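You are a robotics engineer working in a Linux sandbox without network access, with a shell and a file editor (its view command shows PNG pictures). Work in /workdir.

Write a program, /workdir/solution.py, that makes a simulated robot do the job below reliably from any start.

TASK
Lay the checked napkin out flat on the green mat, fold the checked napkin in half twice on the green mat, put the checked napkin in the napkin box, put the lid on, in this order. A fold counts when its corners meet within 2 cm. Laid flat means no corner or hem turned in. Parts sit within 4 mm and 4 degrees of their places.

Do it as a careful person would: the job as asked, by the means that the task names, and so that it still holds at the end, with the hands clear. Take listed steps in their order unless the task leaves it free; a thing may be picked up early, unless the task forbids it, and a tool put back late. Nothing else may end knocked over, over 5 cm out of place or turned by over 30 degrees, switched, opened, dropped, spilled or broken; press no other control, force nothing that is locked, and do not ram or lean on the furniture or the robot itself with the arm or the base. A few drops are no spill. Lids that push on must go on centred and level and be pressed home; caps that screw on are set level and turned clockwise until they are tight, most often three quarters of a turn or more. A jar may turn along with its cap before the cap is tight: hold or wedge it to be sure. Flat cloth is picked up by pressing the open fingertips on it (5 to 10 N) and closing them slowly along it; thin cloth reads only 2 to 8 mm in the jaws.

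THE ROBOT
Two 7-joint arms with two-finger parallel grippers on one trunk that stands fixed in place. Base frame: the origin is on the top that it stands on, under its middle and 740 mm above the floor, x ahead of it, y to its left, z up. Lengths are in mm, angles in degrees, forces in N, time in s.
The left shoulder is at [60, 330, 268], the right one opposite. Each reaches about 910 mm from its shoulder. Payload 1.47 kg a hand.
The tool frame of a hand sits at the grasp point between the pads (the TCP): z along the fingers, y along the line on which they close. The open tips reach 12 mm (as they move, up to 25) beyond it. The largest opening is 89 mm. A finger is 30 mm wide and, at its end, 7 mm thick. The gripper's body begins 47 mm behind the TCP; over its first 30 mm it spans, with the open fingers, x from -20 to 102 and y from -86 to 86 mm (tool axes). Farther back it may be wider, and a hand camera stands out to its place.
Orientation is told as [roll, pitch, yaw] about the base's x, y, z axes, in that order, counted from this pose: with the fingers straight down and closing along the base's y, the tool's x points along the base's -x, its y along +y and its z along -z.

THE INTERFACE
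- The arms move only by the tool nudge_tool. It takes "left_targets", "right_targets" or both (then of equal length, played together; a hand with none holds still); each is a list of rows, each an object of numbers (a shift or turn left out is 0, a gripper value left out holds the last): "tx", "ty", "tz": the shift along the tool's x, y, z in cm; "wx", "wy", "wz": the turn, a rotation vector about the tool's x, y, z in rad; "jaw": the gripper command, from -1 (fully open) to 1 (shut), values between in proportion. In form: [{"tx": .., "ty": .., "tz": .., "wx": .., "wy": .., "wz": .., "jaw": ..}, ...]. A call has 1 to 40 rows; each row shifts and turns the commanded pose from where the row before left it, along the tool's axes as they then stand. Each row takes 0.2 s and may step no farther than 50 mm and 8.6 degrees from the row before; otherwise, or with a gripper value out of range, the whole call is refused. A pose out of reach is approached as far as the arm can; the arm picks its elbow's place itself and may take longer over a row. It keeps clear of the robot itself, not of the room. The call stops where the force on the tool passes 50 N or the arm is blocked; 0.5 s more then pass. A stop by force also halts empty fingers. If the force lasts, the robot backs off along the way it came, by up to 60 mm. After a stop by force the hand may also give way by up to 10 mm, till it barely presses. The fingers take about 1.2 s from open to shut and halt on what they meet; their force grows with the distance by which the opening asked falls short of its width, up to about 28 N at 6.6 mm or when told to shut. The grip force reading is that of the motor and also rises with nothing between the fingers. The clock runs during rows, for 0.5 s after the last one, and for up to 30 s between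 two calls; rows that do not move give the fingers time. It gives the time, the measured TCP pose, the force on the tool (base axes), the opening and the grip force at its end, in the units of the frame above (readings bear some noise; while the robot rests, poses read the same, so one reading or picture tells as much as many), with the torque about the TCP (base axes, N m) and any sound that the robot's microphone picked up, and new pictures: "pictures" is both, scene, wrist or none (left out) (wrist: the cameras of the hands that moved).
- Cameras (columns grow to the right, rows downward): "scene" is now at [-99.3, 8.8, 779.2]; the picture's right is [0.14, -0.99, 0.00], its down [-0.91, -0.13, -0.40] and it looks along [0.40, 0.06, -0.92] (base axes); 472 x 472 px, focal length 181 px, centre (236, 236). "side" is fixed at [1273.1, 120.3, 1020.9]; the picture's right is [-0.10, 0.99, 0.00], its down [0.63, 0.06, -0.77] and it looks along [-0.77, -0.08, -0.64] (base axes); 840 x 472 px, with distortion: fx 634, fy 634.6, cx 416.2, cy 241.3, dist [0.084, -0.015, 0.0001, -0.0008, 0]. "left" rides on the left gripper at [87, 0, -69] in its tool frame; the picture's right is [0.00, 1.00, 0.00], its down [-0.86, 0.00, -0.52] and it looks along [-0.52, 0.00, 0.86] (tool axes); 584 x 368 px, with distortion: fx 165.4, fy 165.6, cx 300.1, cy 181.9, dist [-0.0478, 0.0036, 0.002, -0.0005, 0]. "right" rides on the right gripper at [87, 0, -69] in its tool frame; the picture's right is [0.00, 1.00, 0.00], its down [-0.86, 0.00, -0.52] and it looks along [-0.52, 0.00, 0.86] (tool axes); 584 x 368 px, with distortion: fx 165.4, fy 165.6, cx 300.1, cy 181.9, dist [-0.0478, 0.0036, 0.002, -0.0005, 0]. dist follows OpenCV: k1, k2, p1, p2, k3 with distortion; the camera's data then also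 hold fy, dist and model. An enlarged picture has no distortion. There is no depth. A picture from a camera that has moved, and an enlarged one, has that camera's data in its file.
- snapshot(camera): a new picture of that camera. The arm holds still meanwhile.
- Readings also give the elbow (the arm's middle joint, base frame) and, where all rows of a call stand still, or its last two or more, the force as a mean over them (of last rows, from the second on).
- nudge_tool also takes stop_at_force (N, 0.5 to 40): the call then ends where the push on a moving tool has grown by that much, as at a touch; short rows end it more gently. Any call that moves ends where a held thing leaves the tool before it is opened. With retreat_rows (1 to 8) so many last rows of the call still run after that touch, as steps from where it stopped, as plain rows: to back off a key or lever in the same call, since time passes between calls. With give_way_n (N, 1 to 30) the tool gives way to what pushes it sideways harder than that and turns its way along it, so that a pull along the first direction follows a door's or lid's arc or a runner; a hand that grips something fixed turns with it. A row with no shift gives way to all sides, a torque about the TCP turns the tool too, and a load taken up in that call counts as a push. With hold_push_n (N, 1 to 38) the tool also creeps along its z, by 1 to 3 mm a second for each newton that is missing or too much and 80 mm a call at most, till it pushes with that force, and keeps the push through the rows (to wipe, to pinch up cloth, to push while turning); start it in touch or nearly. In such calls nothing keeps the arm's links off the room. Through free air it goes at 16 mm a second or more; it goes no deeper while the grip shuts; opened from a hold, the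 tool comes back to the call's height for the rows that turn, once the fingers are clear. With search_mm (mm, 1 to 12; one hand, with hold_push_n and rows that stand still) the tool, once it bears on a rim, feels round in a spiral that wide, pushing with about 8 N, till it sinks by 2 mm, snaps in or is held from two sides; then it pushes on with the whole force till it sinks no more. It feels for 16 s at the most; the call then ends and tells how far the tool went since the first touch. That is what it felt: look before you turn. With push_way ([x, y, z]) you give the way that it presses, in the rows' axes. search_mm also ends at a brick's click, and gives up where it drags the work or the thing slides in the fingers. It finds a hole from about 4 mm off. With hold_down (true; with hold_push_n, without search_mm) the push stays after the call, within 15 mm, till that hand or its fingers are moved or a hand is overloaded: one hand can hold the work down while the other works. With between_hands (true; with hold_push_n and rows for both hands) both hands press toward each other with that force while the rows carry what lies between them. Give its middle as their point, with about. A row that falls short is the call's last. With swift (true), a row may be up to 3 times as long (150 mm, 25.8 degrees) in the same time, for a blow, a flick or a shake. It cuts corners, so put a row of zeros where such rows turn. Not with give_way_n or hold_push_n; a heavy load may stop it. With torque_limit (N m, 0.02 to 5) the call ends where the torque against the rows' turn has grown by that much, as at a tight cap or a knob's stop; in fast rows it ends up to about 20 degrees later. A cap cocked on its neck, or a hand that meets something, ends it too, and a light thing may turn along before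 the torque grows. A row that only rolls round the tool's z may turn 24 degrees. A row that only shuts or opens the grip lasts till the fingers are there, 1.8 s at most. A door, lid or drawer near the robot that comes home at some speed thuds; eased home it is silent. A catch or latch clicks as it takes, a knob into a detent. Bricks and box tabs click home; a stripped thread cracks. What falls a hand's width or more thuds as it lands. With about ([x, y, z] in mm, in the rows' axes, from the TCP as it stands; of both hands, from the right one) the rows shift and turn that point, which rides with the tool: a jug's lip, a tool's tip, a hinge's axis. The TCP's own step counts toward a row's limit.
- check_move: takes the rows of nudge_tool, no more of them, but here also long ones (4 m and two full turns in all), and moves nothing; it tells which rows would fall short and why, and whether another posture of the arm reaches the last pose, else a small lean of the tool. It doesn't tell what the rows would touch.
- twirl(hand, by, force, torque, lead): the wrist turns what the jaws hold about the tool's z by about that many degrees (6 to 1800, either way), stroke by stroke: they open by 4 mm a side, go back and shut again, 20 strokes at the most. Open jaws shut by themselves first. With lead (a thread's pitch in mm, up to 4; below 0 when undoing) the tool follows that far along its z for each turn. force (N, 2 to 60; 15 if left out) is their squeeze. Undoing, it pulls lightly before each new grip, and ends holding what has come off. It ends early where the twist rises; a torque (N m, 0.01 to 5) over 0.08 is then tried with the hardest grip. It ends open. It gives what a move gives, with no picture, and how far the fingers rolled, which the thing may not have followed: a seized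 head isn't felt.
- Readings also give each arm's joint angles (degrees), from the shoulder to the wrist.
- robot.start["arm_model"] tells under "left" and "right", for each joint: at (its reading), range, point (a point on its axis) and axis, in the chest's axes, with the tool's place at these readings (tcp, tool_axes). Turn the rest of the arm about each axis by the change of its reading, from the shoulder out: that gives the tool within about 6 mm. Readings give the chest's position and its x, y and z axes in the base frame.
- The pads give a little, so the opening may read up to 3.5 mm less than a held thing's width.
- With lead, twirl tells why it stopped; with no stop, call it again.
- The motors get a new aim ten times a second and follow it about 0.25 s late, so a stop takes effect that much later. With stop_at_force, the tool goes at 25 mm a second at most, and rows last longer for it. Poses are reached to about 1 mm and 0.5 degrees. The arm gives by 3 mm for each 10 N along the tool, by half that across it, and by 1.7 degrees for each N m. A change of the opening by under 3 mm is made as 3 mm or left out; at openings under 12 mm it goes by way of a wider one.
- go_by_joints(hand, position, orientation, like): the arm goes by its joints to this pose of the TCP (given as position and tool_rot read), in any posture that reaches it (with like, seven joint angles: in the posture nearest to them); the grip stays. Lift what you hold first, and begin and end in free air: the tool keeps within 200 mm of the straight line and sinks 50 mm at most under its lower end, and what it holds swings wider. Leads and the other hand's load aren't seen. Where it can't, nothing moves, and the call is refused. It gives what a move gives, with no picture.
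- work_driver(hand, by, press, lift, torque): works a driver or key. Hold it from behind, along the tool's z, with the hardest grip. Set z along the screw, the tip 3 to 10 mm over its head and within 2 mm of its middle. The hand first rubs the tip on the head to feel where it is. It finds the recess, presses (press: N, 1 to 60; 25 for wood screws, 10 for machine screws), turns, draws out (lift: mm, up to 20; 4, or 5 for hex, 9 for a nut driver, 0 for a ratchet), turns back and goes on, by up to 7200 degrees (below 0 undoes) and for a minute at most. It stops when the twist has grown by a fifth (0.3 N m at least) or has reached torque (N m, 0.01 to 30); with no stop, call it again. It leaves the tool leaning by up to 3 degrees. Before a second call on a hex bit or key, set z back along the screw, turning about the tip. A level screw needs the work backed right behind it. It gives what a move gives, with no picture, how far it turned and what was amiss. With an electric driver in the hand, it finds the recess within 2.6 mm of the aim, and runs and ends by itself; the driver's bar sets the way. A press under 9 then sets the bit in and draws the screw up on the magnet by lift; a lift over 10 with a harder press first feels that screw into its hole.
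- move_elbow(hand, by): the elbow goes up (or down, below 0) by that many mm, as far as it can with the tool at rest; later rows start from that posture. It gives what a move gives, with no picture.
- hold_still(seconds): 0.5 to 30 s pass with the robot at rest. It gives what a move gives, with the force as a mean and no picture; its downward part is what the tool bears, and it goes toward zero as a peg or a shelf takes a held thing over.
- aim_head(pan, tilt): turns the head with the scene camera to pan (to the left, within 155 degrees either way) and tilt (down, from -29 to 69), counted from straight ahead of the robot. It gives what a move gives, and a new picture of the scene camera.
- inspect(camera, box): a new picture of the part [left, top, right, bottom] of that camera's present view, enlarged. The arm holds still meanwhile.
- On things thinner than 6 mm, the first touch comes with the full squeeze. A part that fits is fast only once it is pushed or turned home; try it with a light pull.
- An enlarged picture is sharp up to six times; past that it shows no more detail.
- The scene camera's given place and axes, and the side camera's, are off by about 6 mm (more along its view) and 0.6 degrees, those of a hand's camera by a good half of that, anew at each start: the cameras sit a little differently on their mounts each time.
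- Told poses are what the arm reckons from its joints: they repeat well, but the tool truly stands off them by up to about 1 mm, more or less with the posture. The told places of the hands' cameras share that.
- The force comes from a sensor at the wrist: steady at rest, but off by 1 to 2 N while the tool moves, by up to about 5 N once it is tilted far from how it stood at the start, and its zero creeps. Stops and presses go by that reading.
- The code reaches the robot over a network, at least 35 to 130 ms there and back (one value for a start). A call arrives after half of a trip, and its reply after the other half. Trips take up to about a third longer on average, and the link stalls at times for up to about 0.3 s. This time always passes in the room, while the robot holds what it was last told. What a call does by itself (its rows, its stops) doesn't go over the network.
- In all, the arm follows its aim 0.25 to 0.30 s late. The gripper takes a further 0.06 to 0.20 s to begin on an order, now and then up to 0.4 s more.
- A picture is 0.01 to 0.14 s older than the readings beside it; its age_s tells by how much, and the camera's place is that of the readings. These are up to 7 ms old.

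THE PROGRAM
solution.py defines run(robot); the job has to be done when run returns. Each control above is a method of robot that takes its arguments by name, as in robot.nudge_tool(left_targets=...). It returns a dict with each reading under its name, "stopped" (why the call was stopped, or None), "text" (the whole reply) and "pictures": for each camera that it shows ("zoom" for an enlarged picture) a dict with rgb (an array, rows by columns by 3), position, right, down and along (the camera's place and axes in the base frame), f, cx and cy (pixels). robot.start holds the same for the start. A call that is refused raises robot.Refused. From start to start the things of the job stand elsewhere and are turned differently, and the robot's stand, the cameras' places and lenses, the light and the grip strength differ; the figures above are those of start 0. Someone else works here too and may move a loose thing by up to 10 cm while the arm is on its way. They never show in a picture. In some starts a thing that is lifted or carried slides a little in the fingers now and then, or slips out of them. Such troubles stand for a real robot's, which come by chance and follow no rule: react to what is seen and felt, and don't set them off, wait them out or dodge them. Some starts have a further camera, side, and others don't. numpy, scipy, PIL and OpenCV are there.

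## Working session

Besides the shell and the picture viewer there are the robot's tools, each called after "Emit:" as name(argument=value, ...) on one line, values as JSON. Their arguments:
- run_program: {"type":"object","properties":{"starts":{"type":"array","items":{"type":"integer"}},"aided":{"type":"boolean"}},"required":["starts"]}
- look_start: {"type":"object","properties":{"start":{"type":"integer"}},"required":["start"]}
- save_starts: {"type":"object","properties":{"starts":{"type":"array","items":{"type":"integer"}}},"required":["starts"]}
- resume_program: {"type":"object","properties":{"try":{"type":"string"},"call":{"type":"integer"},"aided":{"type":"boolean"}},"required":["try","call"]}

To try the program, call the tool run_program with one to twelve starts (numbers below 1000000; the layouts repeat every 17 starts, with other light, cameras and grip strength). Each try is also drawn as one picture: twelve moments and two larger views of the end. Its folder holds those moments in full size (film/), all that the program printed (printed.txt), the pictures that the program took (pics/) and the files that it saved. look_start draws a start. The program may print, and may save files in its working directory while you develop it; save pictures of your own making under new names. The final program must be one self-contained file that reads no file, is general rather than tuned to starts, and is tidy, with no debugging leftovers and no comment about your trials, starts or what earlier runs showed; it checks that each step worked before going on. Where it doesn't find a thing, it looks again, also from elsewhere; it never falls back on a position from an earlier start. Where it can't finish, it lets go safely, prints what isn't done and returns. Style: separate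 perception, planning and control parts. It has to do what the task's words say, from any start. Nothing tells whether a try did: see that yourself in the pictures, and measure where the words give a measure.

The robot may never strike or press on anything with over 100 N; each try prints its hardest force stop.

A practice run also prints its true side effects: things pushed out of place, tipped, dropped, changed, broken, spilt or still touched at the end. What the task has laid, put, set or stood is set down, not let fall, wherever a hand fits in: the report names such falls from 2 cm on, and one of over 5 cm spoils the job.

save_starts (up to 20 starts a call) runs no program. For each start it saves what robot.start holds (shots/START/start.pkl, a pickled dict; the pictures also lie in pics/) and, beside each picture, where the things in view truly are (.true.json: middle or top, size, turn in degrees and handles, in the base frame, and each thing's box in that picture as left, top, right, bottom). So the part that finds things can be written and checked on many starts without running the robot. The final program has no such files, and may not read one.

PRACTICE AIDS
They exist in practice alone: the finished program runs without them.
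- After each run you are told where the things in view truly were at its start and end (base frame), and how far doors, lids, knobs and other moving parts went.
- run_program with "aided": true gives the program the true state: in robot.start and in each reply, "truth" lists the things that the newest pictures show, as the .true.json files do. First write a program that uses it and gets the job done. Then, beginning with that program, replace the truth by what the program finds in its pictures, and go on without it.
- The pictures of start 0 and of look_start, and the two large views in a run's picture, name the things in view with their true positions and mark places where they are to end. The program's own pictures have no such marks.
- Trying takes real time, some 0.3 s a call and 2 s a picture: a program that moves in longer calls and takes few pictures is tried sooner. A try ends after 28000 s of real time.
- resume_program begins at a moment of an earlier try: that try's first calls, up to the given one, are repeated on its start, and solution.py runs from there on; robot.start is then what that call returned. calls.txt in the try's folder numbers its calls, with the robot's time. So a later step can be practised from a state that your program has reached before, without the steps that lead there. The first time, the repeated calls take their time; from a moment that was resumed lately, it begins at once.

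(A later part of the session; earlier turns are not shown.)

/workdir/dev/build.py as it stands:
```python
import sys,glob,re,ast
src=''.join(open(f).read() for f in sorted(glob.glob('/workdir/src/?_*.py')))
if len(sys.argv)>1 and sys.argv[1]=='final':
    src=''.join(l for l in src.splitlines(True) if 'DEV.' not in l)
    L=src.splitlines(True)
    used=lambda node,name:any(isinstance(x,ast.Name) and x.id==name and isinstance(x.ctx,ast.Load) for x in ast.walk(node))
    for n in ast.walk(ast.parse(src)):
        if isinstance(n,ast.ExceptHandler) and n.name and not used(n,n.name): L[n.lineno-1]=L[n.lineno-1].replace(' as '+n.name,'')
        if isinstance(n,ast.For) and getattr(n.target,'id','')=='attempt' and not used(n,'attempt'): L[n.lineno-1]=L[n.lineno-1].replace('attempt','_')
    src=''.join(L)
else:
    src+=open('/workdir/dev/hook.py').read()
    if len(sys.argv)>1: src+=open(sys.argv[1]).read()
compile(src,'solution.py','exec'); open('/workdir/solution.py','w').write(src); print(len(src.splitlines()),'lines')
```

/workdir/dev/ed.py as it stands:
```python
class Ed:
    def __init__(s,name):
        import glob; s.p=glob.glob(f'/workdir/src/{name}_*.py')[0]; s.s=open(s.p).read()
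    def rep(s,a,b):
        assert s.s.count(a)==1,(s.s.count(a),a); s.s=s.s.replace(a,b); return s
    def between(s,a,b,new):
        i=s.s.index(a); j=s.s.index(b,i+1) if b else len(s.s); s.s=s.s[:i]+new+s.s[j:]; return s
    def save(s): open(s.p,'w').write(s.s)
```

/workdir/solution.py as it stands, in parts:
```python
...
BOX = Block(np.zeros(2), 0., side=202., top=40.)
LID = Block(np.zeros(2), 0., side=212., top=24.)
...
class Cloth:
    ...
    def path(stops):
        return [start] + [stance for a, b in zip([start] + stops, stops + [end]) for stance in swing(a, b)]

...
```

View /workdir/runs/085_start51/film.png

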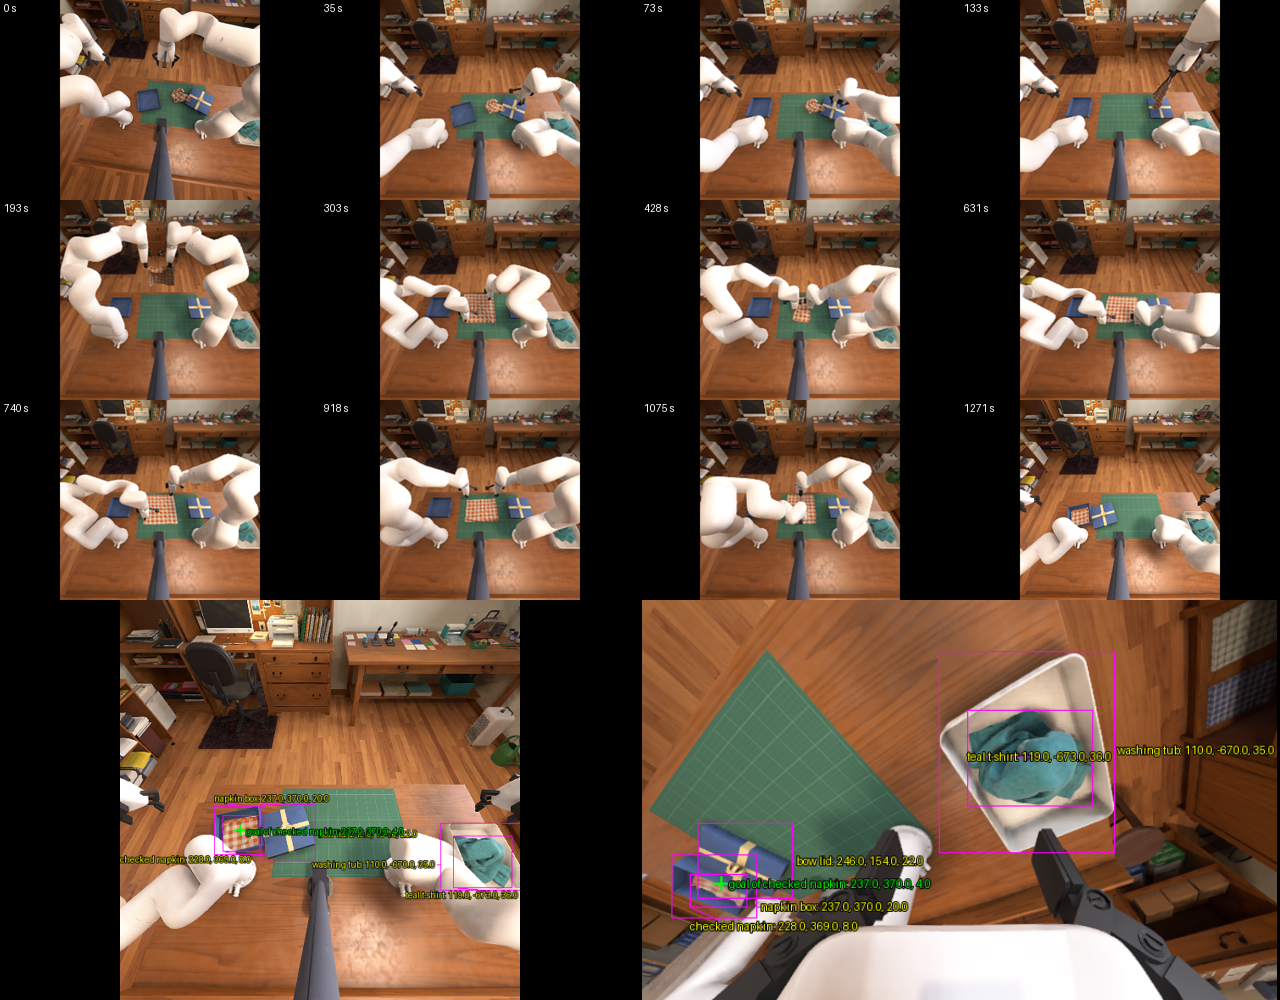

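```bash
cd /workdir; cmp solution.py solution_085.py && echo same; grep -n "PATIENCE" solution.py; grep -n "def press_lid_home" -A32 solution.py; grep -n "def close_box" -A45 solution.py
```

```text
same
1654:PATIENCE = 1400.       # the robot's time, in seconds, after which it is not laid out anew
1881:        while self.arms.clock < PATIENCE and setbacks < 8:
1904:            if self.round < ROUNDS - 1 and self.arms.clock < PATIENCE - 200:
2034:    def press_lid_home(self, hand):
2035-        """Lets go of the bow, presses on the lid beside it and tells by its height whether it is home."""
2036-        self.arms.wait([hand], 5, hold_push_n=10)
2037-        at_bow = self.arms.measured(hand)
2038-        self.arms.wait([hand], opening=GRIP_OPENINGS['lid'])
2039-        self.arms.press({hand: at_bow}, 8)
2040-        self.arms.wait([hand], 5, hold_push_n=18)
2041-        height = self.arms.measured(hand)[2] - finger_reach(GRIP_OPENINGS['lid'])
2042-        self.arms.move([{hand: pose_at(at_bow, height + 25, at_bow[3])}], may_stop=True)
2043-        return height < BOX.top + 11
2044-
2045-    def put_lid_on(self, hand):
2046-        """Tells whether the lid went home; if it did not, it is put back on the table."""
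2047-        arms, box, lid = self.arms, self.locate('box', hand), self.locate('lid', hand)
2048-        plan = plan_capping(lid, box, hand)
2049-        if plan is None:
2050-            raise Setback('the lid is out of reach')
2051-        grip, seat = plan
2052-        self.take('lid', hand, grip)
2053-        route = [{hand: shifted(riding_pose(grip, lid, place), z=z)}
2054-                 for place, z in plan_lid_route(lid, seat, box, self.clutter, self.mat)]
2055-        try:
2056-            arms.move(route + route[-1:], step=25)
2057-        finally:
2058-            self.blocks['lid'] = carried(lid, grip, arms.aim[hand])
2059-        over = riding_pose(arms.measured(hand), self.lid_in_hand(hand, lid, grip), seat)
2060-        arms.move([{hand: over}])
2061-        arms.move([{hand: pose_at(over, grip[2] + 15, over[3])}], step=3, may_stop=True, stop_at_force=6)
2062-        seated = self.press_lid_home(hand)
2063-        if not seated:
2064-            arms.wait([hand], opening=0)
2065-            arms.move([{hand: over}] + route[::-1], step=25)
2066-            arms.move([{hand: grip}], step=3, may_stop=True, stop_at_force=3)
2071:    def close_box(self):
2072-        """Brings the box back to where it stood and puts the lid on, handing the lid over if need be."""
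2073-        self.carry('box', 'left', [self.homes.get('box', self.blocks['box'])])
2074-        self.arms.rest = FAR_REST
2075-        for _ in range(7):
2076-            hand = next((h for h in HANDS[::-1] if plan_capping(self.blocks['lid'], self.blocks['box'], h)), None)
2077-            try:
2078-                if hand is None:
2079-                    self.carry('lid', 'right', relay_places(self.blocks['lid'], self.blocks['box'], self.mat))
2080-                elif self.put_lid_on(hand):
2081-                    self.done = 5
2082-                    return
2083-            except Setback:
2084-                self.set_down(hand or 'right')
2085-        raise GiveUp('the lid would not go on')
2086-
2087-
2088-def run(robot):
2089-    job = Job(robot)
2090-    try:
2091-        job.clear_mat()
2092-        job.fold_and_pack()
2093-        job.close_box()
2094-        job.arms.travel({})
2095-        if job.flaws:
2096-            print(f'Not done as it should be: {"; ".join(job.flaws)}.')
2097-    except (Setback, GiveUp) as reason:
2098-        job.let_go()
2099-        if job.done < len(STEPS):
2100-            print(f'Not done: {", ".join(STEPS[job.done:])}; {reason}.')
```

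```bash
cd /workdir; grep -n "^BOX\b\|^BOX =\|^LID =\|^ROUNDS" solution.py; sed -n 1872,1912p solution.py; ls -d tries/* 2>/dev/null | tail -14; ls | head -40; grep -n "def finger_reach" -A6 solution.py; grep -n "GRIP_OPENINGS =" solution.py
```

```text
117:BOX = Block(np.zeros(2), 0., side=202., top=40.)
118:LID = Block(np.zeros(2), 0., side=212., top=24.)
1653:ROUNDS = 10            # how often the napkin is laid out and folded at the most
            pull = unevenness(cloth) < 6 and plan_squaring(cloth)
            if pull:
                self.arms.draw_apart(*pull)
                cloth = self.survey()
        return cloth

    def lay_flat(self):
        """Unfolds the napkin until it lies flat on the mat, and gives it as it then lies."""
        touches = setbacks = 0
        while self.arms.clock < PATIENCE and setbacks < 8:
            try:
                cloth = self.survey()
                cloth = self.stroke(cloth, plan_flap_strokes(cloth, self.history))
                if is_spread(cloth):
                    cloth = self.smooth(cloth)
                flaw = unevenness(cloth)
                if flaw <= max(touches - 2, 0) / 2 and self.mat.margin(outer_square(cloth)) > 0:
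                    return cloth
                touches += flaw < 30
                holds = unfolding_holds(cloth, self.blocks, self.history)
                self.lay_out(self.approach(plan_unfolding(holds[setbacks % max(len(holds), 1):], self.mat)))
                setbacks = 0
            except Setback:
                setbacks += 1
                self.let_go()
        raise GiveUp('the napkin would not lie flat')

    # ----- folding --------------------------------------------------------------------

    def insist(self, miss, complaint):
        """Starts over if a result misses the mark; the mark eases with each round, and the last one goes on."""
        if miss > max(self.round - 2, 0) / 2:
            if self.round < ROUNDS - 1 and self.arms.clock < PATIENCE - 200:
                raise Setback(complaint)
            self.flaws.append(complaint)

    def trail_down(self, lay, gap=None):
        """Trails the hanging napkin onto the mat, lets go and looks at it."""
        stances = lay.stances(gap)
        if self.arms.move(stances, step=24, may_stop=True):
            below = {hand: pose_at(pose, stances[-1][hand][2], pose[3]) for hand, pose in self.arms.aim.items()}
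dev
pics
runs
shots
solution.py
solution_085.py
src
src_022
src_033
src_056
src_066
src_068
src_071
src_078
src_079
src_082
src_083
src_084
src_085
start0
v
657:def finger_reach(opening):
658-    """How far the fingertips reach beyond the TCP; they swing on links."""
659-    return np.sqrt(53.4 ** 2 - (opening / 2 - 9) ** 2) - 27.9
660-
661-
662-def shifted(pose, xy=(0., 0.), z=0.):
663-    return pose + np.array([xy[0], xy[1], z, 0, 0, 0])
1651:GRIP_OPENINGS = {'box': 26., 'lid': 72.}
```

```bash
cd /workdir; d=$(find . -maxdepth 3 -name calls.txt -newer solution_085.py 2>/dev/null | sort | tail -12); echo "$d"; f=$(echo "$d" | head -1); tail -12 $f | cut -c1-400; ls $(dirname $f)
```

```text
dev
pics
runs
shots
solution.py
solution_085.py
src
src_022
src_033
src_056
src_066
src_068
src_071
src_078
src_079
src_082
src_083
src_084
src_085
start0
vdirname: missing operand
Try 'dirname --help' for more information.
```

```bash
cd /workdir; ls -t runs | head -14; d=runs/$(ls -t runs | head -1); ls $d; tail -8 $d/calls.txt | cut -c1-300; cat > /tmp/e_last.py <<'E'
import sys; sys.path.insert(0,'/workdir/dev')
from ed import Ed
Ed('e').rep("PATIENCE = 1400.  ","PATIENCE = 3600.  ").save()
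Ed('e').rep("return height < BOX.top + 11","return (LID.top + BOX.top) / 2 < height < BOX.top + 11").save()
E
python3 /tmp/e_last.py && python3 dev/build.py final && diff solution.py solution_085.py; timeout 100 python3 /tmp/fake.py | tail -8
```

```text
085_start57
085_start58
085_start54
085_start61
085_start51
085_start55
085_start56
085_start52
085_start66
085_start53
085_start63
085_start59
084_start43
084_start49
calls.txt
film
film.png
pics
printed.txt
solution.py
801 1553.5 s nudge_tool
802 1554.5 s nudge_tool
803 1555.4 s nudge_tool
804 1557.0 s nudge_tool
805 1557.8 s nudge_tool
806 1559.0 s nudge_tool
807 1559.9 s nudge_tool
808 1565.7 s nudge_tool
2100 lines
1654c1654
< PATIENCE = 3600.       # the robot's time, in seconds, after which it is not laid out anew
---
> PATIENCE = 1400.       # the robot's time, in seconds, after which it is not laid out anew
2043c2043
<         return (LID.top + BOX.top) / 2 < height < BOX.top + 11
---
>         return height < BOX.top + 11
l 1 [380.  -90.   20.7] [-0. -0. 90.] 72.0
l 2 [380.  -90.   20.7] [-0. -0. 90.] 72.0
l 5 [380.  -90.   20.7] [-0. -0. 90.] 72.0
l 1 [380.  -90.   32.9] [-0. -0. 90.] 72.0
False
l 6 [342.  -90.   24.9] [-0. -0. 90.] 28.0
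156.51603034960473
[np.float64(115.0), np.float64(115.0)]
```

```bash
cd /workdir; grep -rhi "lid.*height\|seated\|home" runs/*/printed.txt 2>/dev/null | sort | uniq -c | sort -rn | head -20; grep -n "press_lid_home" -A14 src/e_job.py | head -24; grep -c "DEV" solution.py; grep -n "open(\|pickle\|imwrite\|truth" solution.py; python3 -m py_compile solution.py && echo ok
```

```text
      1     self.carry('box', 'left', self.homes.get('box', self.blocks['box']))
425:    def press_lid_home(self, hand):
426-        """Lets go of the bow, presses on the lid beside it and tells by its height whether it is home."""
427-        self.arms.wait([hand], 5, hold_push_n=10)
428-        at_bow = self.arms.measured(hand)
429-        self.arms.wait([hand], opening=GRIP_OPENINGS['lid'])
430-        self.arms.press({hand: at_bow}, 8)
431-        self.arms.wait([hand], 5, hold_push_n=18)
432-        height = self.arms.measured(hand)[2] - finger_reach(GRIP_OPENINGS['lid'])
433-        DEV.note('INFO lid top', height, at_bow[2])
434-        self.arms.move([{hand: pose_at(at_bow, height + 25, at_bow[3])}], may_stop=True)
435-        return (LID.top + BOX.top) / 2 < height < BOX.top + 11
436-
437-    def put_lid_on(self, hand):
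438-        """Tells whether the lid went home; if it did not, it is put back on the table."""
439-        arms, box, lid = self.arms, self.locate('box', hand), self.locate('lid', hand)
--
454:        seated = self.press_lid_home(hand)
455-        if not seated:
456-            arms.wait([hand], opening=0)
457-            arms.move([{hand: over}] + route[::-1], step=25)
458-            arms.move([{hand: grip}], step=3, may_stop=True, stop_at_force=3)
459-            self.blocks['lid'] = lid
460-        self.release(hand)
461-        return seated
0
ok
```

```bash
cd /workdir; grep -rh "lid top" runs/*/printed.txt | sed 's/.*lid top//' | awk '{print $1}' | sort -n | tr '\n' ' '; echo
```

```text
(no output)
```

```bash
cd /workdir; grep -n "def note" -A10 dev/*.py | head -24; timeout 40 grep -rIl "lid top" runs dev /tmp/*.txt /tmp/*.log 2>/dev/null | head -20; grep -rh "INFO" runs/0[6-8]*/printed.txt | grep -i lid | head -20
```

```text
dev/hook.py:8:    def note(s,*a): print('  NOTE',*[round(float(x),1) if isinstance(x,(float,np.floating)) else x for x in a],file=s.f)
dev/hook.py-9-    def show(s,cloth,marks=None,text=''):
dev/hook.py-10-        t=cloth.top; im=np.ascontiguousarray(np.clip(t.rgb,0,255).astype(np.uint8)[::-1,::-1,::-1]); H,W=im.shape[:2]
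dev/hook.py-11-        px=lambda p:(int(round(W-1-(p[1]-t.low[1])/t.step)),int(round(H-1-(p[0]-t.low[0])/t.step)))
dev/hook.py-12-        if marks is None: s.k+=1; s.cloth=cloth
dev/hook.py-13-        for c in cloth.corners:
dev/hook.py-14-            if c.quality>0.15: cv2.putText(im,'%d'%(c.quality*100),px(c.place-c.inward*24+[-6,14]),0,0.6,(0,0,255) if c.quality>0.4 else (255,0,0),2)
dev/hook.py-15-        for p in (marks if marks is not None else []): cv2.drawMarker(im,px(p),(0,0,0),cv2.MARKER_CROSS,16,2)
dev/hook.py-16-        for p in s.truth.get('checked napkin',{}).get('own_corners',[]): cv2.circle(im,px(p),3,(255,255,0),1)
dev/hook.py-17-        cv2.putText(im,f'call {s.n+s.base} '+text,(4,H-8),0,0.6,(255,255,255),2)
dev/hook.py-18-        cv2.imwrite(f'top_{s.k:02d}.png',im)
runs/083_start24/log.txt
runs/083_start24/solution.py
runs/084_start38/solution.py
runs/084_start45/solution.py
runs/083_start20/solution.py
runs/084_start33/solution.py
runs/083_start25/log.txt
runs/083_start25/solution.py
runs/084_start17/solution.py
runs/083_start22/log.txt
runs/083_start22/solution.py
runs/083_start32/solution.py
runs/083_start27/log.txt
runs/083_start27/solution.py
runs/083_start31/solution.py
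runs/083_start18/solution.py
runs/084_start43/solution.py
runs/083_start23/log.txt
runs/083_start23/solution.py
runs/083_start17/log.txt
```

```bash
cd /workdir; grep -h "lid top" runs/*/log.txt | sed 's/.*lid top//' | awk '{print $1}' | sort -n | tr '\n' ' '; echo; diff solution.py solution_085.py | grep -c '^<'
```

```text
42.3 42.4 42.4 42.5 42.5 42.5 42.6 42.6 
2
```

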